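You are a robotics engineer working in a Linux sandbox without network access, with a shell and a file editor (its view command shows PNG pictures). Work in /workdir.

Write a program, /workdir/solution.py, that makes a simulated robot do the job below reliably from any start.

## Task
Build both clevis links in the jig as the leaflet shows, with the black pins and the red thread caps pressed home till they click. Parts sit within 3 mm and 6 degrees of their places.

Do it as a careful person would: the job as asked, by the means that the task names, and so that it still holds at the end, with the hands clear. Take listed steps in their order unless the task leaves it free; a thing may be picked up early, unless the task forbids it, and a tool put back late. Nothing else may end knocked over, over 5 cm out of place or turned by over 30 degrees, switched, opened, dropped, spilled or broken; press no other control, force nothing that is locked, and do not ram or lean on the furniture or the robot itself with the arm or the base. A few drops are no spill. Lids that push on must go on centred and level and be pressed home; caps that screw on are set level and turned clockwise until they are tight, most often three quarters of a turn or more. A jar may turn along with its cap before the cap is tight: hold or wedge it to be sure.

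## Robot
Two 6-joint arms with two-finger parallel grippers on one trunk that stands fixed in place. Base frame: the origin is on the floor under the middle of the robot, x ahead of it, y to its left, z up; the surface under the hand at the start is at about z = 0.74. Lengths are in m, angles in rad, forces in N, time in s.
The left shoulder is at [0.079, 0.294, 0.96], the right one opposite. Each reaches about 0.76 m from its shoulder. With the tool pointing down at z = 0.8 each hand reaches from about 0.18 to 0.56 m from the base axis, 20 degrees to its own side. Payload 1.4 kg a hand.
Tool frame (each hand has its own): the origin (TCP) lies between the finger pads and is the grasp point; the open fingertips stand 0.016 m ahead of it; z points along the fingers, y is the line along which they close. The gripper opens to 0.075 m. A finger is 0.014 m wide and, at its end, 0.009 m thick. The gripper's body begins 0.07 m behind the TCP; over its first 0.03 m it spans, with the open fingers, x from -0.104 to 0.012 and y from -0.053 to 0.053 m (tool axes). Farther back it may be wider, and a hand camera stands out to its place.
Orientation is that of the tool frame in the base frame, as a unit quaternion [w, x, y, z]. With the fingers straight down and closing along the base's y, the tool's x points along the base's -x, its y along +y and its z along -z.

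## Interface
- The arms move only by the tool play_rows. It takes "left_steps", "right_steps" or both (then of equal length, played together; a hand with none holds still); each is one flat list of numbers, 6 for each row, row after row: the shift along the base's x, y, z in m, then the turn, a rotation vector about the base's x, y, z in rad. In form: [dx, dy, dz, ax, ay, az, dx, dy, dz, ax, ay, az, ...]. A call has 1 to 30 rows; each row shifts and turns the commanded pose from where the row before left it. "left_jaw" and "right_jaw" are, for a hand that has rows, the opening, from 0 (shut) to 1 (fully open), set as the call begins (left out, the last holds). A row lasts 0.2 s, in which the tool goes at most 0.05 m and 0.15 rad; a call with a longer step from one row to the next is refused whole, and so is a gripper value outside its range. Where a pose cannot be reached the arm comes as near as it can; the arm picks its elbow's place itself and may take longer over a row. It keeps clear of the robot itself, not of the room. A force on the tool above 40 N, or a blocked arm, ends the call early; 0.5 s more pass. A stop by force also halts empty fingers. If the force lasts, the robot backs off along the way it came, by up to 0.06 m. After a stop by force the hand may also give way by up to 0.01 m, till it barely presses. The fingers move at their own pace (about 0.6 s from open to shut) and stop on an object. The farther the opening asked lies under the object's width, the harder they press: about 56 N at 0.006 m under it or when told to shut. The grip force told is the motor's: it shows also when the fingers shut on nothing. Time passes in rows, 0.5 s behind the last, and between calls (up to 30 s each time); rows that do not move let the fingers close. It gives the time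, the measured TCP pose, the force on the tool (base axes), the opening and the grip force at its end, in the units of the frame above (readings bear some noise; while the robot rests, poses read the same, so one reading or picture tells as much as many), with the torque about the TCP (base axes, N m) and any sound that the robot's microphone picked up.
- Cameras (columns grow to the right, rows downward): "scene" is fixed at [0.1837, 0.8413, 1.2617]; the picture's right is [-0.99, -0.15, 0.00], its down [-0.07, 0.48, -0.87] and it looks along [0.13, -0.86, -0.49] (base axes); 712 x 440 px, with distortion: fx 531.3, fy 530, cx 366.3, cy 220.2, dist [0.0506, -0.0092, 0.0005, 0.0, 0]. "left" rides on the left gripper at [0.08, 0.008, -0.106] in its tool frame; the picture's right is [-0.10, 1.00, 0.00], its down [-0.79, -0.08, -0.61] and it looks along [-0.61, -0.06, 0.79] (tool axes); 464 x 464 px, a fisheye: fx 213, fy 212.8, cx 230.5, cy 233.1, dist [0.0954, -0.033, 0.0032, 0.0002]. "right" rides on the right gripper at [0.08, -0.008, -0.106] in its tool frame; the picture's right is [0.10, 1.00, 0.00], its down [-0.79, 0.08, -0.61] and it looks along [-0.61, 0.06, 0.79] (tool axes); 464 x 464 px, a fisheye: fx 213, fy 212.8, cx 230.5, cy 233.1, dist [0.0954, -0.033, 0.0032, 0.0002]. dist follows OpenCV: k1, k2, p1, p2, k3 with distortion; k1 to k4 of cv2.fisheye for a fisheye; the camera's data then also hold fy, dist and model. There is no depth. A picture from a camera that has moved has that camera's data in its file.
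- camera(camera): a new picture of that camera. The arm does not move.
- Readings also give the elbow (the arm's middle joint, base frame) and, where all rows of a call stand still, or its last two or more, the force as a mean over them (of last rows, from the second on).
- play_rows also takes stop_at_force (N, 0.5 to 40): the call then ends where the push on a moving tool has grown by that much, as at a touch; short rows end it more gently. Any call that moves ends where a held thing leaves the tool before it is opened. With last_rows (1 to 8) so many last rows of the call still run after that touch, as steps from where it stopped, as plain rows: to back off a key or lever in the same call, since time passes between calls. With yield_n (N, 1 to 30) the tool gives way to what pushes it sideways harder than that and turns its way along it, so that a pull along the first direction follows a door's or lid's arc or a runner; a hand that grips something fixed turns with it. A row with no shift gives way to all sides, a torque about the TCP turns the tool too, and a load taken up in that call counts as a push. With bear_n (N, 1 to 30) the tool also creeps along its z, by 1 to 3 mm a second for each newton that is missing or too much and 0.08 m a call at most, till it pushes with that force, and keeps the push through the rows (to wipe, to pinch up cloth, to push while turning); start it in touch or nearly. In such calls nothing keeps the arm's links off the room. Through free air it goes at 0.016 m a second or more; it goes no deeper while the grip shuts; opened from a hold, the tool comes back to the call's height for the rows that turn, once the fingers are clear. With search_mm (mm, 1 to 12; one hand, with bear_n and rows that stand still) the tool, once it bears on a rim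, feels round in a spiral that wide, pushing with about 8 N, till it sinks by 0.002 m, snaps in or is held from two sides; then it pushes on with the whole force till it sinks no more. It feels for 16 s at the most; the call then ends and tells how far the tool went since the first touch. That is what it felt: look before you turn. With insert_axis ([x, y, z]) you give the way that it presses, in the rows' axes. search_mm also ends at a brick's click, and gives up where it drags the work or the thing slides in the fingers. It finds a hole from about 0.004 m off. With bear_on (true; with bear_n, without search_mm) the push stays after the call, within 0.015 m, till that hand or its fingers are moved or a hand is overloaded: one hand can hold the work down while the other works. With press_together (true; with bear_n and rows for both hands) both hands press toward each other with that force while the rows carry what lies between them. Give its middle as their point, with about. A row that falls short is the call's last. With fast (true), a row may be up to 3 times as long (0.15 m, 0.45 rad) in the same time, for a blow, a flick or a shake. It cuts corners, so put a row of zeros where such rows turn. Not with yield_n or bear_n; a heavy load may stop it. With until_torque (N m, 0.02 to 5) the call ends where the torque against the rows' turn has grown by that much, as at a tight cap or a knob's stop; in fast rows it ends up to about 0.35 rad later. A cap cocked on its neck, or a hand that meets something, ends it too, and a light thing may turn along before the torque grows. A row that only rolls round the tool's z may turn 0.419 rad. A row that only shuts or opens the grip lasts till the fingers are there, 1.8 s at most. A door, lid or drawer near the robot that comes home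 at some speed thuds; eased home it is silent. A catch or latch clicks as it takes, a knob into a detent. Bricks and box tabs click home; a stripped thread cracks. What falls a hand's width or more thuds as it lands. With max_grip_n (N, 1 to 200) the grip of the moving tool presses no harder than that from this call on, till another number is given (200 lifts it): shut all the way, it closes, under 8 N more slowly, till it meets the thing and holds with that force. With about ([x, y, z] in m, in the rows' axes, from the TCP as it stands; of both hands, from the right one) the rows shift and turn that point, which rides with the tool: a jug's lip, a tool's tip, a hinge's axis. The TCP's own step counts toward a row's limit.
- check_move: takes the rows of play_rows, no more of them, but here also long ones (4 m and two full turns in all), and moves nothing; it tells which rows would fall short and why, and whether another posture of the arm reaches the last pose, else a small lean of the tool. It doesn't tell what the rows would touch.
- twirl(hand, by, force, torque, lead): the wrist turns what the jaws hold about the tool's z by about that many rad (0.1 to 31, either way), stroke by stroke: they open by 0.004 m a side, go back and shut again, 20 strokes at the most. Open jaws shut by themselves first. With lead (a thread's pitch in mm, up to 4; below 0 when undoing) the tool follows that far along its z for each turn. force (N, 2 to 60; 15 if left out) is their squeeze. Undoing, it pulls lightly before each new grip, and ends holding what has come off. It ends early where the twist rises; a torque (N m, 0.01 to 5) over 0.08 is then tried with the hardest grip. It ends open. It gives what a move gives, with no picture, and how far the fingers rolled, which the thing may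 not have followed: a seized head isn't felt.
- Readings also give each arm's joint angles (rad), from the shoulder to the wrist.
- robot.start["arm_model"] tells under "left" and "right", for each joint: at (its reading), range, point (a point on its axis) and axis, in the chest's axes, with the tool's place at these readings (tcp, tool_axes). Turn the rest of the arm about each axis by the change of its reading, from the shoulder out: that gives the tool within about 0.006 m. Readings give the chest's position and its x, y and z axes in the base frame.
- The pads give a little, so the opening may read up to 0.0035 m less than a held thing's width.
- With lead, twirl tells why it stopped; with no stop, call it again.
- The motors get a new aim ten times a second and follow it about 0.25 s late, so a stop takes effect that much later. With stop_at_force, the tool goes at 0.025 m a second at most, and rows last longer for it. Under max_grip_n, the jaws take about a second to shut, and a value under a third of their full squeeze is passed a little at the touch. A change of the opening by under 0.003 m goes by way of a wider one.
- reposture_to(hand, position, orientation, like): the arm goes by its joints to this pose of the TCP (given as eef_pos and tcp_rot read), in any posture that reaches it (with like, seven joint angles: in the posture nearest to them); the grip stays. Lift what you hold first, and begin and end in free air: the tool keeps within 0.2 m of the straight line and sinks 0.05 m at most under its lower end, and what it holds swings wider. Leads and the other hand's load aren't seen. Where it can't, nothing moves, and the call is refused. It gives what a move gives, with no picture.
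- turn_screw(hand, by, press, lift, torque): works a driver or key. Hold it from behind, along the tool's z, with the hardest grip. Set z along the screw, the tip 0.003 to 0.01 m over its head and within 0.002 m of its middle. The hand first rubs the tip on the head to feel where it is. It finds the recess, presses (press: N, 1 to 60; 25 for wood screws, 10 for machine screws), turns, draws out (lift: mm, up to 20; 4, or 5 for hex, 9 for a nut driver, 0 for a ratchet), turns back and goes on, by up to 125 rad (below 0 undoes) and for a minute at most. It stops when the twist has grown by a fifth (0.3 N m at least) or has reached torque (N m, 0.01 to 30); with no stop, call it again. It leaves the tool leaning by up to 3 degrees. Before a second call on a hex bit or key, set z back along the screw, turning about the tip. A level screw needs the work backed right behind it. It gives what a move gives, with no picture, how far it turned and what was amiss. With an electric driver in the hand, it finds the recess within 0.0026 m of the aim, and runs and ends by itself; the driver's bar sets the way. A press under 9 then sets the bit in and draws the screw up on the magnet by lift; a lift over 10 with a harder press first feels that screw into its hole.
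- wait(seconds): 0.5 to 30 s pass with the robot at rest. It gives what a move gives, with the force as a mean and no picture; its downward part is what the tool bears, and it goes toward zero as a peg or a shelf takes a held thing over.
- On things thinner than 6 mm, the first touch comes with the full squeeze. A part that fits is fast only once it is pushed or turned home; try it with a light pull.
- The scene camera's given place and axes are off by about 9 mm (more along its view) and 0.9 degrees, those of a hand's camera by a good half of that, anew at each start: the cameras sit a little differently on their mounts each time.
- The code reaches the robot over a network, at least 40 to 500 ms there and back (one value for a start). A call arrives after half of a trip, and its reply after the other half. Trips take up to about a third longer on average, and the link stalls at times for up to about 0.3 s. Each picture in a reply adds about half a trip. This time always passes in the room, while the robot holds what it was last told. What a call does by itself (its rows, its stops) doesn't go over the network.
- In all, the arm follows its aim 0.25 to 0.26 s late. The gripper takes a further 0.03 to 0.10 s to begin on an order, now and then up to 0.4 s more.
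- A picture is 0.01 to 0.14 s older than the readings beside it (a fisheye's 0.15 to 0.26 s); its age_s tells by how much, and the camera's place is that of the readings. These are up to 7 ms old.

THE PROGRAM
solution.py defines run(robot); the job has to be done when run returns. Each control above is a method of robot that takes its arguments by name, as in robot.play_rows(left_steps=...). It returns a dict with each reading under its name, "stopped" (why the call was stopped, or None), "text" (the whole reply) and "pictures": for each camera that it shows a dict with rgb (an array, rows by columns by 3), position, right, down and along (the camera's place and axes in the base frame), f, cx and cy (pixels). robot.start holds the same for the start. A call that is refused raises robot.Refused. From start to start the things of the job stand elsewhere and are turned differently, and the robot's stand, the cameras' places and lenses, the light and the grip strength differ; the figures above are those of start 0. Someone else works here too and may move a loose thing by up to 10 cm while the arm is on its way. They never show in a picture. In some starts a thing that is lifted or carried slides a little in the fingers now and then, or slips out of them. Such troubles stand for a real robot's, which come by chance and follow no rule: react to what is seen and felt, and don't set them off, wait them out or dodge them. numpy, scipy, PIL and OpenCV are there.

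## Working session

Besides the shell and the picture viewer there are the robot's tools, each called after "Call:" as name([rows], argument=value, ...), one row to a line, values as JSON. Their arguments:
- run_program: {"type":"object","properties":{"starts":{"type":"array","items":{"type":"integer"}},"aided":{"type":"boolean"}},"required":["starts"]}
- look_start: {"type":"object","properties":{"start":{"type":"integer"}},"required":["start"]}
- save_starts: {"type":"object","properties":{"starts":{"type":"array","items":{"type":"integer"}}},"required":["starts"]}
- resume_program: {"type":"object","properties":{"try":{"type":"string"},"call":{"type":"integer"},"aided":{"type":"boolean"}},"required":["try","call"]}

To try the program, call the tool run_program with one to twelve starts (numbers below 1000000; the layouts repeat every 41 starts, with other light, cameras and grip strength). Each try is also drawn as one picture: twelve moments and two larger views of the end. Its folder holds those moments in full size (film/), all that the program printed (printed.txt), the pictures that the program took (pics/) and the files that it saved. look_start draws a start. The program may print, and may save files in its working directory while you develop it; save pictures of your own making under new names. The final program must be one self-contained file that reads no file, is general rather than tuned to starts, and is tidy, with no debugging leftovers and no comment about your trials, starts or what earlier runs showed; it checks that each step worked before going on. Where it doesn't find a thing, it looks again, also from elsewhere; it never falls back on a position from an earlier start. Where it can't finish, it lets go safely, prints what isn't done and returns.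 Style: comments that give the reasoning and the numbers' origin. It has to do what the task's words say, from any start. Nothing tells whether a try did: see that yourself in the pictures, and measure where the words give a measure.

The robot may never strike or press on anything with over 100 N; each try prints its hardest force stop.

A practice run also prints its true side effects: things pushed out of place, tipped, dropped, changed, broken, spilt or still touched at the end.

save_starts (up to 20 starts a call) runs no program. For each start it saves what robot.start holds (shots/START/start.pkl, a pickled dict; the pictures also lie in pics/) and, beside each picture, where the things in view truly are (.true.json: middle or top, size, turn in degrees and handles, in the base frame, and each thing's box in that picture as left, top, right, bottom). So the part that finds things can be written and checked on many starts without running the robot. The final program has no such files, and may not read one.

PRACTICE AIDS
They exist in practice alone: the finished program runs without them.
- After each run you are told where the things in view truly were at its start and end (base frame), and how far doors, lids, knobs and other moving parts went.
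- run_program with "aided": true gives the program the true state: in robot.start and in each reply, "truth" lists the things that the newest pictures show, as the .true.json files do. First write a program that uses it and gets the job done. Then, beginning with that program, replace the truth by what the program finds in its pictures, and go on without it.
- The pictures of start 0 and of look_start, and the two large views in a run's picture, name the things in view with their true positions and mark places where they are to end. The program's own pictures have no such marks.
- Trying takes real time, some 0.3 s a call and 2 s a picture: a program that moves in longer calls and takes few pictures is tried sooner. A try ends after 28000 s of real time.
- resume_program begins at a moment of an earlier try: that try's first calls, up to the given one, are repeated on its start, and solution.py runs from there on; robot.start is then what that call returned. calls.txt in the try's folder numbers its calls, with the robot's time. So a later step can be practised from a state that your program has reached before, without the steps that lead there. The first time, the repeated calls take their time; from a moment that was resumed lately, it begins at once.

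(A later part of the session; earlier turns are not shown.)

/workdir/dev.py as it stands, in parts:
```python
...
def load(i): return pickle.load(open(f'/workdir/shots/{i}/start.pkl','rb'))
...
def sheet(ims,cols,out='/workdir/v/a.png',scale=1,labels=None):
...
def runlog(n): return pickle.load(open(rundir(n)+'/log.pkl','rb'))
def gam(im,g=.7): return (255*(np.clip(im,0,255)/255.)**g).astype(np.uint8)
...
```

```bash
cd /workdir && cat src/10_geometry.py src/20_vision.py src/30_models.py
```

```text
import cv2
import numpy as np
from scipy.optimize import least_squares
from scipy.spatial import ConvexHull
from scipy.spatial.transform import Rotation

MM = 0.001
DEG = np.pi / 180
TABLE = 0.74
UP = np.array([0.0, 0.0, 1.0])
HANDS = ("left", "right")


# ---------------------------------------------------------------- geometry

def unit(v):
    v = np.asarray(v, float)
    return v / (np.linalg.norm(v, axis=-1, keepdims=True) + 1e-12)


def rot(axis, angle):
    """Turn about x, y or z (0, 1, 2); angle may be an array."""
    angle = np.asarray(angle, float)
    R = np.zeros(angle.shape + (3, 3))
    i, j = (axis + 1) % 3, (axis + 2) % 3
    R[..., axis, axis] = 1
    R[..., i, i] = R[..., j, j] = np.cos(angle)
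    R[..., j, i] = np.sin(angle)
    R[..., i, j] = -np.sin(angle)
    return R


def pose(p=(0, 0, 0), R=np.eye(3)):
    p, R = np.asarray(p, float), np.asarray(R, float)
    T = np.zeros(np.broadcast_shapes(p.shape[:-1], R.shape[:-2]) + (4, 4))
    T[..., :3, :3], T[..., :3, 3], T[..., 3, 3] = R, p, 1
    return T


def inv(T):
    R = np.swapaxes(T[..., :3, :3], -1, -2)
    return pose(-(R @ T[..., :3, 3:])[..., 0], R)


def act(T, P):
    """The points P carried by the pose T, or by each pose of a stack."""
    moved = np.asarray(P, float) @ np.swapaxes(T[..., :3, :3], -1, -2)
    return moved + (T[:3, 3] if T.ndim == 2 else T[..., None, :3, 3])


def twist(x):
    return pose(x[:3], Rotation.from_rotvec(x[3:6]).as_matrix())


def untwist(T):
    return np.r_[T[:3, 3], Rotation.from_matrix(T[:3, :3]).as_rotvec()]


def step_between(A, B):
    """Shift and turn from pose A to pose B, in the base's axes."""
    return np.r_[B[:3, 3] - A[:3, 3], Rotation.from_matrix(B[:3, :3] @ A[:3, :3].T).as_rotvec()]


def stepped(T, step):
    return pose(T[:3, 3] + step[:3], Rotation.from_rotvec(step[3:]).as_matrix() @ T[:3, :3])


def raised(T, height):
    return pose((0, 0, height)) @ T


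def heading(v):
    return np.arctan2(v[..., 1], v[..., 0])


def wrap(angle):
    return (angle + np.pi) % (2 * np.pi) - np.pi


def spread(shift, turn, axes=np.eye(3), about=(0, 0, 0)):
    """Covariance of a pose in its own frame, from deviations in mm and degrees
    along the given axes (columns), the turns being about the given point."""
    B = np.zeros((6, 6))
    B[:3, :3] = axes * np.multiply(shift, MM)
    B[3:, 3:] = axes * np.multiply(turn, DEG)
    B[:3, 3:] = np.cross(about, B[3:, 3:].T).T
    return B @ B.T


def grid(xs, ys, z):
    X, Y = np.meshgrid(xs, ys, indexing="ij")
    return np.dstack([X, Y, np.full_like(X, z)])


# ---------------------------------------------------------------- the arms' joints
# Lengths, offsets and ranges are those of robot.start["arm_model"]. The two
# arms are mirror images. The model's third joint is fixed and is left out.

MIRROR = {"left": -1.0, "right": 1.0}
LINKS = np.array([0.264, 0.2522, 0.074])
ELBOW_ZERO = 0.2402
WRIST_TO_TCP = np.array([0.044, 0.0, 0.1663])
JOINT_LOW = np.array([-2.583, -1.536, 0.035, -1.536, 0.035, -2.059])
JOINT_HIGH = np.array([3.019, 2.059, 3.054, 1.536, 3.107, 2.059])
DOWN = np.diag([-1.0, 1.0, -1.0])


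def shoulder(hand):
    return np.array([0.06, -0.3 * MIRROR[hand], 0.96])


def tool_axes(yaw, tilt=0.0):
    """Fingers down, the camera looking along yaw; tilt swings the tips that way."""
    return rot(2, yaw) @ rot(1, -np.asarray(tilt)) @ DOWN


def link_angles(q):
    return np.stack([q[..., 1], q[..., 1] + q[..., 2] - ELBOW_ZERO, q[..., 1:4].sum(-1)], -1)


def forward(hand, q):
    m, a = MIRROR[hand], link_angles(q)
    out, turn = 0.02 + np.sin(a) @ LINKS, m * q[..., 0]
    R = (rot(2, turn) @ rot(1, a[..., 2] - np.pi) @ rot(0, m * (np.pi / 2 - q[..., 4]))
         @ DOWN @ rot(2, m * q[..., 5]))
    wrist = np.stack([out * np.cos(turn), out * np.sin(turn), np.cos(a) @ LINKS], -1)
    return pose(shoulder(hand) + wrist + R @ WRIST_TO_TCP, R)


def inverse(hand, T):
    """Joint angles (elbow up) for tool poses, and the least room (rad) that a joint has left."""
    m, R = MIRROR[hand], T[..., :3, :3]
    wrist = T[..., :3, 3] - R @ WRIST_TO_TCP - shoulder(hand)
    turn = heading(wrist)
    M = rot(2, -turn) @ R
    pitch = np.arctan2(M[..., 0, 2], M[..., 2, 2]) % (2 * np.pi)
    roll = np.arcsin(np.clip(M[..., 1, 2], -1, 1))
    spin = np.swapaxes(rot(1, pitch - np.pi) @ rot(0, roll) @ DOWN, -1, -2) @ M
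    upper, fore, short = LINKS
    out = np.hypot(wrist[..., 0], wrist[..., 1]) - 0.02 - short * np.sin(pitch)
    up = wrist[..., 2] - short * np.cos(pitch)
    cosine = (out ** 2 + up ** 2 - upper ** 2 - fore ** 2) / (2 * upper * fore)
    bend = np.arccos(np.clip(cosine, -1, 1))
    lift = np.arctan2(out, up) - np.arctan2(fore * np.sin(bend), upper + fore * np.cos(bend))
    q = np.stack([m * turn, lift, bend + ELBOW_ZERO, pitch - lift - bend - ELBOW_ZERO,
                  np.pi / 2 - m * roll, m * heading(spin[..., 0])], -1)
    room = np.minimum(q - JOINT_LOW, JOINT_HIGH - q).min(-1)
    # A nearly straight elbow cannot steer outward, so that counts as a limit too.
    return q, np.minimum(room, np.where(cosine > 1, 1 - cosine, bend) - 0.2)


# ---------------------------------------------------------------- pictures

class View:
    """A picture with its lens and its place T (columns: right, down, along)."""

    def __init__(self, picture):
        self.rgb = np.asarray(picture["rgb"], np.float32)
        u, _, vt = np.linalg.svd(np.array([picture[k] for k in ("right", "down", "along")], float).T)
        self.T = pose(picture["position"], u @ vt)
        self.f = np.array([picture["f"], picture["fy"]], float)
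        # The lens data count from the picture's corner, OpenCV from the first pixel's middle.
        self.c = np.array([picture["cx"], picture["cy"]], float) - 0.5
        self.k = np.array(picture["dist"], float)
        self.cache = {}

    def bent(self, angle):
        s, k = angle * angle, self.k
        return 1 + s * (k[0] + s * (k[1] + s * (k[2] + s * k[3])))

    def pixel(self, P):
        """Pixels of points given in the camera's own frame."""
        r = np.hypot(P[..., 0], P[..., 1]) + 1e-12
        angle = np.minimum(np.arctan2(r, P[..., 2]), 1.6)
        return P[..., :2] * (angle * self.bent(angle) / r)[..., None] * self.f + self.c

    def project(self, P):
        return self.pixel((np.asarray(P, float) - self.T[:3, 3]) @ self.T[:3, :3])

    def ray(self, uv):
        n = (np.asarray(uv, float) - self.c) / self.f
        r = angle = np.hypot(n[..., 0], n[..., 1]) + 1e-12
        for _ in range(8):
            angle = r / self.bent(angle)
        own = np.concatenate([n * (np.sin(angle) / r)[..., None], np.cos(angle)[..., None]], -1)
        return own @ self.T[:3, :3].T

    def on_level(self, uv, z):
        d = self.ray(uv)
        return self.T[:3, 3] + d * ((z - self.T[2, 3]) / np.minimum(d[..., 2], -1e-3))[..., None]

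    def inside(self, uv, border=6):
        """The fisheye shows a disc of about 250 px radius, cut by the frame."""
        size = np.array(self.rgb.shape[1::-1])
        return ((np.linalg.norm(uv - self.c, axis=-1) < 250 - border)
                & (uv > border).all(-1) & (uv < size - 1 - border).all(-1))

    def channel(self, weights):
        """A weighted sum of the colours, and its smoothed slopes."""
        if weights not in self.cache:
            image = self.rgb @ np.array(weights, np.float32)
            soft = cv2.GaussianBlur(image, (0, 0), 0.9)
            self.cache[weights] = image, np.dstack(np.gradient(soft)[::-1])
        return self.cache[weights]


def sample(image, uv, how=cv2.INTER_LINEAR):
    uv = np.asarray(uv, np.float32)
    return cv2.remap(image, uv[..., 0], uv[..., 1], how, borderMode=cv2.BORDER_REPLICATE)


GREY = (0.33, 0.34, 0.33)


# ---------------------------------------------------------------- solid models

def box(xs, ys, zs):
    return np.array([(x, y, z) for x in xs for y in ys for z in zs], float)


def lathe(profile, axis=2, at=(0, 0, 0), n=24):
    """Corner points of a round body; profile lists (radius, place along the axis)."""
    a = (np.arange(n) + 0.5) * 2 * np.pi / n
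    grow = 2 / (1 + np.cos(np.pi / n))      # the polygon's mean radius is then the round one
    rings = [np.c_[r * grow * np.cos(a), r * grow * np.sin(a), np.full(n, h)] for r, h in profile]
    return np.roll(np.concatenate(rings), axis - 2, axis=1) + at


class Shape:
    """Convex pieces (given in mm) and points on those of their edges that a camera can see.

    An edge's tone says how the shape's colour channel changes on crossing it into
    the piece: +1 rises, -1 falls, 0 either way."""

    def __init__(self, channel=GREY):
        self.channel = channel
        self.planes, self.corners, self.marks = [], [], np.zeros((0, 16))

    def piece(self, points, outline=None, top=None, gap=1.5):
        """outline: tone of the piece's silhouette; top: tone of its top face's rim."""
        points = np.asarray(points, float) * MM
        hull = ConvexHull(points)
        self.planes.append(np.unique(hull.equations.round(7), axis=0))
        self.corners.append(points[hull.vertices])
        for face, (corners, neighbours) in enumerate(zip(hull.simplices, hull.neighbors)):
            for k, other in enumerate(neighbours):
                n1, n2 = hull.equations[face, :3], hull.equations[other, :3]
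                rim = top is not None and max(n1[2], n2[2]) > 0.99 and n1 @ n2 < 0.85
                if other > face and n1 @ n2 < 0.9999 and (rim or outline is not None):
                    a, b = points[np.delete(corners, k)]
                    if np.cross(n1, n2) @ (b - a) < 0:
                        a, b = b, a
                    tones = top if outline is None else outline, top if rim else np.nan
                    self.line(a, b, n1, n2, tones, gap, len(self.planes) - 1)
        return self

    def line(self, a, b, n1, n2, tones, gap, owner):
        length = np.linalg.norm(b - a)
        count = max(1, round(length / (gap * MM)))
        rest = np.r_[(b - a) / length, n1, n2, tones, length / count, owner]
        rows = [np.r_[a + (i + 0.5) / count * (b - a), rest] for i in range(count)]
        self.marks = np.vstack([self.marks] + rows)

    def wire(self, points, facing, tone, gap=1.5):
        """An edge that is seen whenever the direction `facing` looks at the camera."""
        points = np.asarray(points, float) * MM
            self.line(a, b, facing, np.zeros(3), (tone, np.nan), gap, -1)
        return self

    def ring(self, at, radius, tone, axis=2, side=1, n=20):
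        points = lathe([(radius, 0)], axis, at, n)[::side]
        return self.wire(np.vstack([points, points[:1]]), np.eye(3)[axis] * side, tone)

    def hides(self, eye, P, grow=0.0, owner=None):
        """Which of the points P lie in or behind a piece, seen from eye."""
        hidden = np.zeros(len(P), bool)
        for i, planes in enumerate(self.planes):
            start = planes[:, :3] @ eye + planes[:, 3] - grow
            rate = (P - eye) @ planes[:, :3].T
            t = -start / np.where(np.abs(rate) < 1e-12, 1e-12, rate)
            hit = np.where(rate < 0, t, 0).max(1) < np.minimum(np.where(rate < 0, 1, t).min(1), 1)
            hidden |= hit if owner is None else hit & (owner != i)
        return hidden

    def edges(self, eye):
        """Points, directions (the piece on their left), tones and lengths of the edges seen from eye."""
        m = self.marks
        front1, front2 = (((eye - m[:, :3]) * m[:, k:k + 3]).sum(1) > 0 for k in (6, 9))
        rim = front1 & front2 & ~np.isnan(m[:, 13])
        way = np.where(np.where(rim, m[:, 8] > m[:, 11], front1), 1, -1)
        tone = np.where(rim, m[:, 13], m[:, 12])
        seen = np.flatnonzero((front1 != front2) | rim)
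        near = m[seen, :3] + unit(eye - m[seen, :3]) * 0.3 * MM
        seen = seen[~self.hides(eye, near, 0.0, m[seen, 15])]
        return m[seen, :3], m[seen, 3:6] * way[seen, None], tone[seen], m[seen, 14]


# ---------------------------------------------------------------- fitting a model to a picture

class Outline:
    """The visible edges of a shape at pose T in one picture, and how they move with the pose."""

    def __init__(self, view, shape, T, screens=()):
        own = inv(view.T) @ T
        P, D, tone, length = shape.edges(inv(own)[:3, 3])
        uv = view.pixel(act(own, P))
        along = (view.pixel(act(own, P + D * 1e-4)) - uv) * 1e4
        length = length * np.linalg.norm(along, axis=1)
        keep = view.inside(uv) & (length > 0.2)
        for screen, at, grow in screens:
            keep[keep] = ~screen.hides((inv(at) @ view.T)[:3, 3], act(inv(at) @ T, P[keep]), grow)
        self.view, self.P, self.uv, self.tone = view, P[keep], uv[keep], tone[keep]
        self.length = np.minimum(length[keep], 4.0)
        self.normal = unit(along[keep])[:, ::-1] * (1, -1)
        self.image, self.slope = view.channel(shape.channel)
        moves = [np.tile(e, (len(self.P), 1)) for e in np.eye(3)] + [np.cross(e, self.P) for e in np.eye(3)]
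        self.flow = np.stack([(view.pixel(act(own, self.P + 1e-5 * m)) - self.uv) * 1e5 for m in moves], -1)

    def support(self, shifts):
        """For each trial shift of the pose, the share of the outline that lies on a like edge."""
        pick = slice(None, None, max(1, len(self.P) // 160))
        flow, weight = self.flow[pick], self.length[pick]
        uv = self.uv[pick] + (shifts @ flow.reshape(-1, 6).T).reshape(len(shifts), -1, 2)
        slope = sample(self.slope, uv)
        size = np.hypot(slope[..., 0], slope[..., 1])
        cosine = (slope * self.normal[pick].astype(np.float32)).sum(-1) / (size + 1e-3)
        cosine = np.where(self.tone[pick] == 0, np.abs(cosine), np.maximum(cosine * self.tone[pick], 0))
        return (cosine ** 4 * size / (size + 4)) @ weight / weight.sum()

    def offsets(self, reach):
        """How far along its normal each point has to go to the nearest strong edge, and that edge's slope."""
        d = np.arange(-reach - 1.5, reach + 1.6, 0.5)
        line = self.uv[:, None] + d[:, None] * self.normal[:, None]
        side = self.normal[:, None, ::-1] * (0.7, -0.7)
        p = sum(sample(self.image, line + s * side, cv2.INTER_CUBIC) for s in (-1, 0, 1)) / 3
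        g = (p[:, 3:-1] - p[:, 1:-3]) / 2 + (p[:, 4:] - p[:, :-4]) / 4
        g = np.where(self.tone[:, None] == 0, np.abs(g), g * self.tone[:, None])
        a, mid, b = g[:, :-2], g[:, 1:-1], g[:, 2:]
        height = np.where((mid >= a) & (mid > b), np.maximum(mid, 0), 0)
        where = d[3:-3] + np.clip(0.25 * (a - b) / np.minimum(a + b - 2 * mid, -1e-6), -0.5, 0.5)
        best = (np.sqrt(height) * np.exp(-0.5 * (where / (0.6 * reach)) ** 2)).argmax(1)
        rows = np.arange(len(best))
        return where[rows, best], height[rows, best]


class Fit:
    """A pose with its covariance; match is the share of the visible outline that was found."""

    def __init__(self, T, cov, match=0.0, length=0.0, support=0.0):
        self.T, self.cov, self.match, self.length, self.support = T, cov, match, length, support


def root(cov):
    values, vectors = np.linalg.eigh(cov)
    return vectors * np.sqrt(np.maximum(values, 0))


def search(view, shape, T, cov, screens=(), trials=1500):
    """The pose within the covariance whose outline lies best on the picture's edges."""
    outline = Outline(view, shape, T, screens)
    if len(outline.P) < 8:
        return T
    B, rng = root(cov), np.random.default_rng(0)
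    x = np.vstack([np.zeros(6), rng.normal(size=(trials, 6)) * 1.3])
    # Later rounds scatter round the best trials, by about a pixel along each of the pose's ways.
    _, pixels, ways = np.linalg.svd((outline.flow @ B).reshape(-1, 6) / np.sqrt(len(outline.P)),
                                    full_matrices=False)
    for width in (1.5, 0.8, 0.4, None):
        score = outline.support(x @ B.T) - 0.004 * (x * x).sum(1)
        best = x[np.argsort(-score)[:12]]
        if width:
            noise = rng.normal(size=(12 * 25, 6)) * np.minimum(width / (pixels + 1e-9), 0.5 * width)
            x = np.vstack([best, np.repeat(best, 25, 0) + noise @ ways])
    return T @ twist(B @ best[0])


def fit(view, shape, T, cov, screens=(), trials=1500, start=None):
    """Refine the expected pose T (with covariance cov) of a shape by the edges in one picture.

    screens lists (shape, pose, margin) of what may stand in the way."""
    at = search(view, shape, T, cov, screens, trials) if start is None else start
    B = root(cov)
    x = np.r_[np.linalg.lstsq(B, untwist(inv(T) @ at), rcond=1e-6)[0], 0.0]
    for reach in (3.0, 2.0, 2.0):
        outline = Outline(view, shape, T @ twist(B @ x[:6]), screens)
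        if outline.length.sum() < 15:
            return Fit(T, cov)
        offset, height = outline.offsets(reach)
        # Blur moves all of an outline in or out by some 0.2 px; that is the seventh unknown.
        J = np.c_[np.einsum("ni,nij->nj", outline.normal, outline.flow) @ B, np.full(len(offset), 0.2)]
        offset = offset + J[:, :6] @ x[:6]
        # Edge points are good to about 0.3 px, and their errors hang together over some 8 px.
        trust = outline.length / 8 / 0.3 ** 2 * height ** 2 / (height ** 2 + 25)
        for _ in range(4):
            weight = trust / (1 + ((offset - J @ x) / (0.25 * reach)) ** 2)
            H = np.eye(7) + J.T @ (J * weight[:, None])
            x = np.linalg.solve(H, J.T @ (weight * offset))
    found = (np.abs(offset - J @ x) < 0.8) & (height > 2.5)
    return Fit(T @ twist(B @ x[:6]), B @ np.linalg.inv(H)[:6, :6] @ B.T,
               outline.length @ found / outline.length.sum(), outline.length.sum(),
               outline.support(np.zeros((1, 6)))[0])


def camera_mount(hand):
    """The camera's place in the tool frame, as the robot's data give it."""
    m = MIRROR[hand]
    axes = np.array([[0, 1, 0], [-0.7918, 0, -0.6108], [-0.6108, 0, 0.7918]]).T
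    return pose((0.08, -0.008 * m, -0.106), rot(2, -5.7 * DEG * m) @ axes)


def finger_outlines(opening):
    """The edges of both fingers that the hand's own camera sees against the table."""
    rim = np.array([(5.7, 21.3, -44), (5.5, 15.7, -30), (6.8, 8.2, -15), (5.4, 6.0, -2), (6, 2.7, 15.5),
                    (6, 0.6, 16), (5.5, 0, 16), (-4, 0, 16), (-5.4, 0, 15), (-16.5, 0.2, 5),
                    (-29.4, 0.9, -10), (-42.7, 1.9, -25)]) + (0, opening / MM / 2, 0)
    shape = Shape()
    for side in (1, -1):
        shape.wire((rim * (1, side, 1))[::side], (0.6, 0, -0.8), -1)
    return shape
```

View /workdir/start0/pics/000_scene.png

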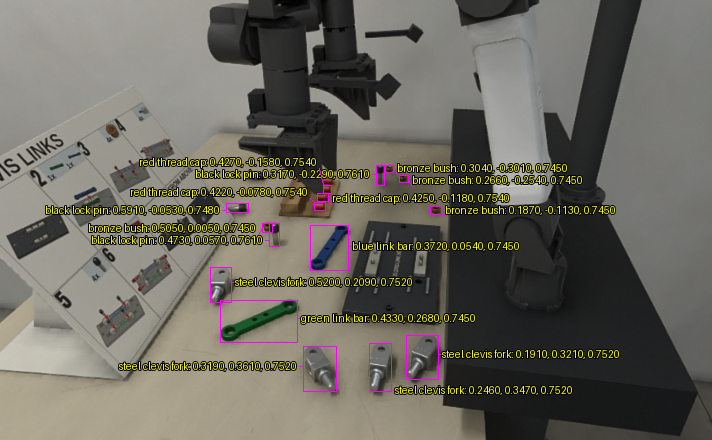

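```bash
cd /workdir && cat exp/base1.py && cat exp/ba.py && cat exp/bajig.py | head -80 && ls exp runs runs/006_start1 && python3 -c "
exec(open('dev.py').read())
L=runlog(6)
print(type(L),len(L))
print(L[0].keys() if isinstance(L,list) else L.keys())
"
```

```text
import pickle, time, cv2
def q2R(q): return Rot.from_quat([q[1],q[2],q[3],q[0]]).as_matrix()
np.set_printoptions(precision=2,suppress=True,linewidth=170)
class B:
    def __init__(s,robot):
        s.r=robot; s.last=robot.start; s.log=[]
        s.cmd={h:(np.array(s.last[h+'_eef_pos']),q2R(s.last[h+'_tcp_rot'])) for h in('left','right')}
    def pose(s,h): return np.array(s.last[h+'_eef_pos']),q2R(s.last[h+'_tcp_rot'])
    def rec(s,tag,r):
        s.last=r
        d={k:v for k,v in r.items() if k!='pictures'}
        d['tag']=tag; d['cmd']=dict(s.cmd)
        s.log.append(d); return d
    def move(s,h,p,R=None,jaw=None,step=.03,still=0,**kw):
        p0,R0=s.cmd[h]; R=R0 if R is None else R; p=np.array(p,float)
        if ik(h,p,R)[1]<0.02: print('UNREACH',h,p,ik(h,p,R)); return None
        rv=Rot.from_matrix(R@R0.T).as_rotvec()
        n=int(max(1,np.ceil(np.linalg.norm(p-p0)/step),np.ceil(np.linalg.norm(rv)/.12)))
        rows=[np.r_[(p-p0)/n,rv/n]]*n+[np.zeros(6)]*still
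        s.cmd[h]=(p,R)
        for i in range(0,len(rows),30):
            a={h+'_steps':[float(x) for x in np.concatenate(rows[i:i+30])]}
            if jaw is not None: a[h+'_jaw']=jaw
            r=s.r.play_rows(**a,**kw); d=s.rec('move_'+h,r)
            ex=[l for l in r['text'].split('\n') if not l.startswith(('left_','right_','chest','time','left joints','right joints'))]
            if ex: print('  >>',ex)
            if r['stopped'] or 'out of reach' in r['text']: s.cmd[h]=s.pose(h); break
        return r
    def rel(s,h,d,**kw): return s.move(h,s.cmd[h][0]+d,**kw)
    def show(s,h,tag=''):
        p,R=s.pose(h); print(tag,'t',s.last['time'],'p',p*1000,'err',(p-s.cmd[h][0])*1000,'rot',np.degrees(Rot.from_matrix(R@s.cmd[h][1].T).as_rotvec()),'F',s.last[h+'_force'],'w',s.last[h+'_gripper_width'])
    def pic(s,c,tag=''):
        r=s.r.camera(camera=c)
        d=s.rec('pic_'+c+'_'+tag,{**s.last,**r}); d['pic']=dict(r['pictures'][c]); d['cam']=c
        return d
    def save(s): pickle.dump(s.log,open('log.pkl','wb'))
import sys; sys.path.insert(0,'/workdir'); sys.path.insert(0,'/workdir/exp')
from bajig import *
import copy
def derivs(fn,p,free):
    S=fn(p); R=np.array(S.rows); out=[]
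    key=lambda R:np.c_[R[:,:3],np.abs(R[:,3:6])*1e-3,R[:,15]*1e-3]
    for k in free:
        q=dict(p); q[k]+=.002; R2=np.array(fn(q).rows)
        d,i=cKDTree(key(R2)).query(key(R)); dd=(R2[i,:3]-R[:,:3])/.002
        dd[np.linalg.norm(dd,axis=1)>3e-3]=0; out.append(dd)
    return S,cKDTree(R[:,:3]),np.stack(out,-1)
def ba(fn,p,free,V,Ts,cams,intr=(0,1,2,3),iters=4,reach=2,imgs=None,bias=True,thr=3):
    nc=max(cams)+1; K=np.zeros((nc,6)); V0=V
    for it in range(iters):
        S,tree,dP=derivs(fn,p,free); V=[copy.copy(v) for v in V0]
        for v,c in zip(V,cams): v.f=v.f+K[c,0]; v.c=v.c+K[c,1:3]; v.k=v.k+np.r_[K[c,3]*.01,K[c,4]*.01,0,0]
        N=len(free)+nc*6+6*len(V); H=np.eye(N)*1e-3; g=np.zeros(N); rs=[]
        for j,(v,T,c) in enumerate(zip(V,Ts,cams)):
            P,m,n,w,tone=match(v,T,S,reach,thr,None if imgs is None else imgs[j]); 
            f=lambda v,T,P:((v.pixel(act(T,P))-m)*n).sum(1)
            r=f(v,T,P); J=np.zeros((len(r),N)); idx=tree.query(P)[1]
            for a in range(len(free)): J[:,a]=(f(v,T,P+dP[idx,:,a]*.01)-r)/.01
            o=len(free)+c*6
            for a in intr:
                u=copy.copy(v); e=np.eye(5)[a]*.01; u.f=u.f+e[0];u.c=u.c+e[1:3];u.k=u.k+np.r_[e[3]*.01,e[4]*.01,0,0]; J[:,o+a]=(f(u,T,P)-r)/.01
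            if bias: J[:,o+5]=tone
            o=len(free)+nc*6+6*j
            for a in range(6): J[:,o+a]=(f(v,T@twist(np.eye(6)[a]*1e-5),P)-r)/.01
            r=r+K[c,5]*tone
            w=w/(1+(r/.4)**2); H+=J.T@(J*w[:,None]); g+=J.T@(w*r); rs.append(r)
        x=-np.linalg.solve(H,g); sd=np.sqrt(np.diag(np.linalg.inv(H)))*.3
        p=dict(p)
        for a,k in enumerate(free): p[k]+=x[a]
        K+=x[len(free):len(free)+nc*6].reshape(nc,6)
        Ts=[T@twist(x[len(free)+nc*6+6*j:][:6]*1e-3) for j,T in enumerate(Ts)]
    print('med',np.median(np.abs(np.concatenate(rs))).round(3),'K',K.round(2).tolist())
    print({k:round(float(p[k]),2) for k in p})
    return p,Ts
if __name__=='__main__':
    L=runlog(6);D=[d for d in L if 'pic' in d and 'jig' in d['tag']]
    V=[View(d['pic']) for d in D]; cams=[int(d['cam']=='right') for d in D]
    Ts=pickle.load(open('/workdir/exp/Ts.pkl','rb'))
    p=dict(p0); free=[k for k in p if k not in('hb',)]
    p,Ts=ba(jig,p,free,V,Ts,cams,intr=(),iters=6,reach=4)
    p,Ts=ba(jig,p,free,V,Ts,cams,intr=(),iters=8)
    p,Ts=ba(jig,p,free,V,Ts,cams,iters=10)
    pickle.dump((p,Ts),open('/workdir/exp/Ts2.pkl','wb'))
    for v,T in zip(V,Ts): x=untwist(v.T@T);print(x[:3]*1000,np.degrees(x[3:]))
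import sys; sys.path.insert(0,'/workdir')
from tl import *
from scipy.optimize import least_squares
from scipy.spatial import cKDTree
def jig(p):
    s=Shape()
    s.piece(box([-p['W'],p['W']],[-p['L'],p['L']],[-p['t'],0]),-1,gap=5)
    for x,half,peg in ((p['xb'],p['hb'],p['pb']),(p['xg'],p['hg'],p['pg'])):
        e=half-p['se']
        s.piece(box([x-p['sw'],x+p['sw']],[-e,e],[0,p['sh']]),1,1,2,False)
        for sy in (-1,1):
            s.piece(lathe([(p['pr'],p['sh']),(p['pr'],p['ph1']),(p['pr2'],p['ph2'])],2,(x,sy*peg,0),12),-1)
            s.ring((x,sy*half,0),p['hr'],0,n=12)
            for sx in (-1,1):
                s.piece(box([x+sx*p['r0'],x+sx*p['r1']],[sy*(half+p['ra']),sy*(half+p['rb'])],[0,p['rh']]),1,1,2,False)
    return s
p0=dict(W=71.5,L=138,t=10,xb=41,xg=-41,hb=60.5,hg=48.5,pb=16,pg=9,se=14,sw=10,sh=7,pr=3,ph1=12,pr2=1,ph2=15,hr=6,r0=13.5,r1=16.5,ra=-7,rb=36,rh=3)
def match(v,T,shape,reach,thr=3,img=None):
    P,uv,n,tone,L=project_edges(v,T,shape)
    d,g=slopes(gray(v) if img is None else img,uv,n,reach)
    g=np.where(tone[:,None]==0,np.abs(g),g*tone[:,None])
    h,off=peaks(g); off=off+d[1:-1]
    k=(np.sqrt(np.maximum(h,0))*np.exp(-.5*(off/(reach*.6))**2)).argmax(1); i=np.arange(len(k))
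    ok=(h[i,k]>thr)&(L>.3)
    return P[ok],(uv+n*off[i,k][:,None])[ok],n[ok],np.minimum(L[ok],2)/2,tone[ok]
def fitpose(v,T,shape,reaches=(10,6,4,3,2,2)):
    for r in reaches:
        P,m,n,w,_=match(v,T,shape,r)
        f=lambda x:((v.pixel(act(T@twist(x*.001*np.array([1,1,1,10,10,10])),P))-m)*n).sum(1)*np.sqrt(w)
        s=least_squares(f,np.zeros(6),loss='cauchy',f_scale=r*.2); T=T@twist(s.x*.001*np.array([1,1,1,10,10,10]))
    return T,np.median(np.abs(s.fun)),len(P)
if __name__=='__main__':
    L=runlog(6);D=[d for d in L if 'pic' in d and 'jig' in d['tag']]
    V=[View(d['pic']) for d in D]
    TJ=pose([.347,.0,.75],rot(2,np.radians(-1.5)))
    S=jig(p0);Ts=[]
    for v in V:
        best=None
        for dx in (-.008,0,.008):
          for dy in (-.008,0,.008):
            T,e,n=fitpose(v,inv(v.T)@pose([dx,dy,0])@TJ,S,(6,4,2))
            if best is None or n/(e+.3)>best[0]: best=(n/(e+.3),T)
        T,e,n=fitpose(v,best[1],S,(4,3,2,2));Ts.append(T);x=untwist(v.T@T);print(x[:3]*1000,np.degrees(x[3:]),round(e,2),n)
    pickle.dump(Ts,open('/workdir/exp/Ts.pkl','wb'))
    sheet([overlay(V[i],[(project_edges(V[i],Ts[i],S)[1],(255,0,0))],2,(0,0,464,300)) for i in (1,4,8,16)],2)
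exp:
Ts.pkl
Ts2.pkl
Ts3.pkl
Ts4.pkl
ba.py
bafin.py
bajig.py
base0.py
base1.py
cam.py
e1.py
e2.py
e3.py
kin.py
shape.py
t1.py
t2.py
t3.py
t4.py
t5.py
t6.py

runs:
004_start5
005_start1
006_start1
007_start4

runs/006_start1:
calls.txt
film
film.png
log.pkl
pics
printed.txt
solution.py
<class 'list'> 132
dict_keys(['stopped', 'text', 'time', 'left_eef_pos', 'left_tcp_rot', 'left_force', 'left_moment', 'left_gripper_width', 'left_grasp_force', 'left_joint angles', 'left_elbow', 'right_eef_pos', 'right_tcp_rot', 'right_force', 'right_moment', 'right_gripper_width', 'right_grasp_force', 'right_joint angles', 'right_elbow', "left joints allow a turn about the tool's z of", 'chest position', 'chest axes', 'truth', 'tag', 'cmd'])
```

```bash
cd /workdir && python3 -c "
exec(open('dev.py').read())
L=runlog(6)
D=[d for d in L if 'pic' in d]
sheet([gam(D[i]['pic']['rgb']) for i in (37,38,39)],3,out='v/a.png',scale=1.4)
sheet([gam(D[i]['pic']['rgb']) for i in (15,16,17,18,19,20,21,31,32,33,35,36)],4,out='v/b.png',scale=1,labels=(15,16,17,18,19,20,21,31,32,33,35,36))
print(L[0]['truth'])
"
```

```text
[{'name': 'blue link bar', 'centre': [0.475, 0.024, 0.745], 'size': [0.146, 0.025, 0.009], 'yaw': -85.0, 'tilt': 0, 'foot_top_z': [0.74, 0.749]}, {'name': 'bronze bush', 'centre': [0.612, -0.25, 0.745], 'size': [0.02, 0.019, 0.011], 'yaw': -166.0, 'tilt': 0, 'foot_top_z': [0.74, 0.751]}, {'name': 'steel clevis fork', 'centre': [0.299, 0.286, 0.752], 'size': [0.024, 0.025, 0.07], 'yaw': 72.0, 'tilt': 90, 'foot_top_z': [0.74, 0.764]}, {'name': 'bronze bush', 'centre': [0.525, -0.101, 0.745], 'size': [0.02, 0.019, 0.011], 'yaw': -157.0, 'tilt': 0, 'foot_top_z': [0.74, 0.751]}, {'name': 'steel clevis fork', 'centre': [0.356, 0.288, 0.752], 'size': [0.024, 0.025, 0.07], 'yaw': 93.0, 'tilt':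 90, 'foot_top_z': [0.74, 0.764]}, {'name': 'green link bar', 'centre': [0.579, 0.103, 0.745], 'size': [0.122, 0.025, 0.009], 'yaw': -93.0, 'tilt': 0, 'foot_top_z': [0.74, 0.749]}, {'name': 'bronze bush', 'centre': [0.618, -0.351, 0.745], 'size': [0.02, 0.019, 0.011], 'yaw': -81.0, 'tilt': 0, 'foot_top_z': [0.74, 0.751]}, {'name': 'steel clevis fork', 'centre': [0.344, 0.196, 0.752], 'size': [0.024, 0.025, 0.07], 'yaw': 72.0, 'tilt': 90, 'foot_top_z': [0.74, 0.764]}, {'name': 'bronze bush', 'centre': [0.359, -0.189, 0.745], 'size': [0.02, 0.019, 0.011], 'yaw': 129.0, 'tilt': 0, 'foot_top_z': [0.74, 0.751]}, {'name': 'steel clevis fork', 'centre': [0.451, 0.301, 0.752], 'size': [0.024, 0.025, 0.07], 'yaw': 66.0, 'tilt': 90, 'foot_top_z': [0.74, 0.764]}, {'name': 'black lock pin', 'centre': [0.563, -0.037, 0.761], 'size': [0.018, 0.018, 0.043], 'yaw': -90.0, 'tilt': 0, 'foot_top_z': [0.74, 0.783]}, {'name': 'red thread cap', 'centre': [0.484, -0.228, 0.754], 'size': [0.017, 0.016, 0.022], 'yaw': -83.0, 'tilt': 89, 'foot_top_z': [0.746, 0.762]}, {'name': 'black lock pin', 'centre': [0.482, 0.136, 0.761], 'size': [0.018, 0.018, 0.043], 'yaw': 117.0, 'tilt': 0, 'foot_top_z': [0.74, 0.783]}, {'name': 'red thread cap', 'centre': [0.49, -0.268, 0.754], 'size': [0.017, 0.016, 0.022], 'yaw': -83.0, 'tilt': 89, 'foot_top_z': [0.746, 0.762]}, {'name': 'black lock pin', 'centre': [0.609, -0.112, 0.761], 'size': [0.018, 0.018, 0.043], 'yaw': -37.0, 'tilt': 0, 'foot_top_z': [0.74, 0.783]}, {'name': 'red thread cap', 'centre': [0.495, -0.308, 0.754], 'size': [0.017, 0.016, 0.022], 'yaw': -83.0, 'tilt': 89, 'foot_top_z': [0.746, 0.762]}]
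```

View /workdir/v/a.png

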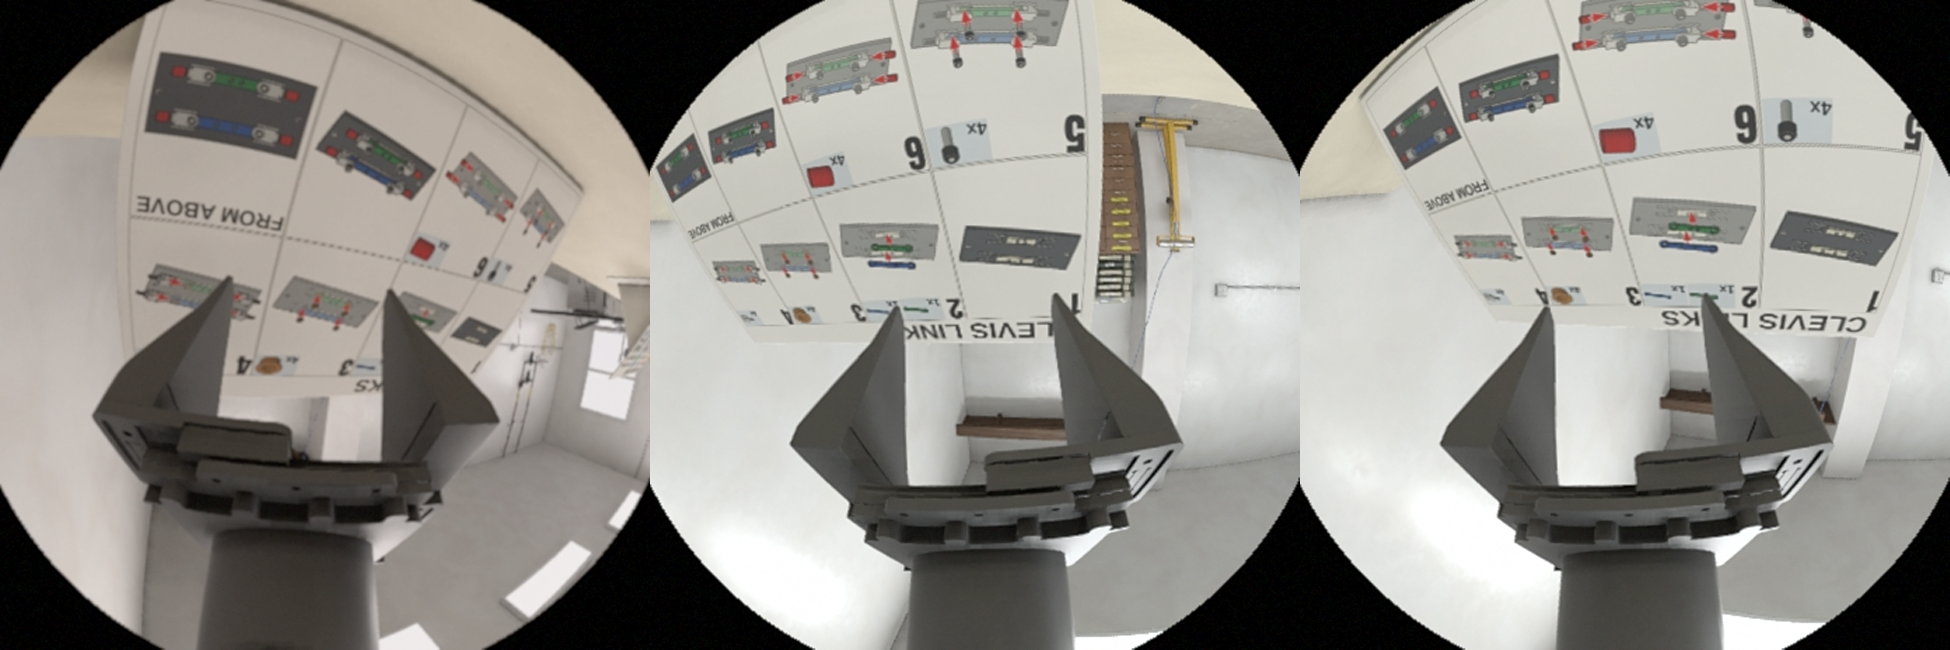

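View /workdir/v/b.png

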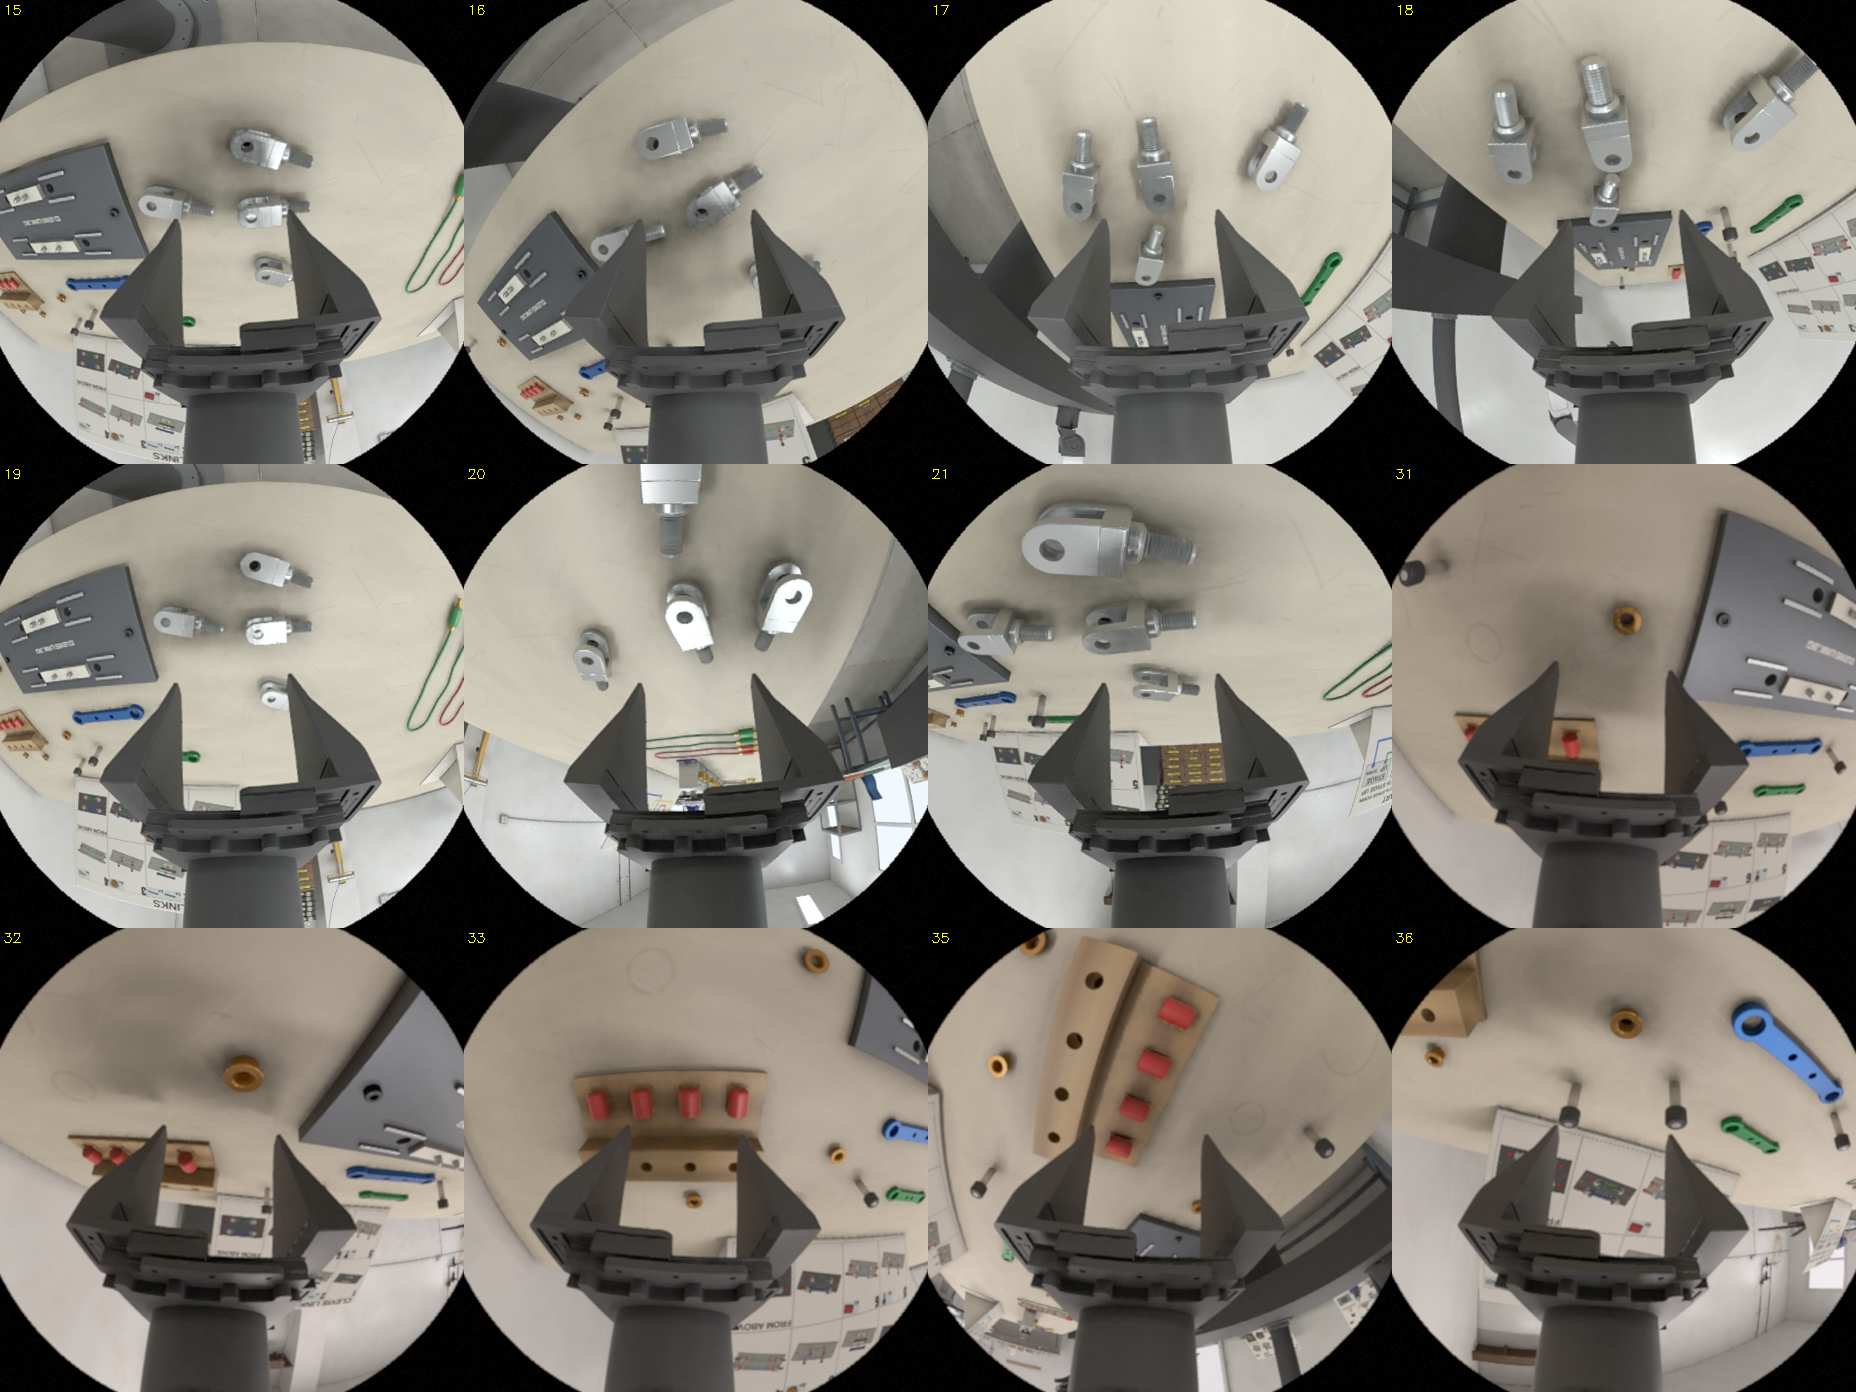

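```bash
cd /workdir && python3 -c "
exec(open('dev.py').read())
sheet([load(i)['pictures']['left']['rgb'] for i in range(0,41)],9,out='v/a.png',scale=.47,labels=range(41))
"
```

```text
(no output)
```

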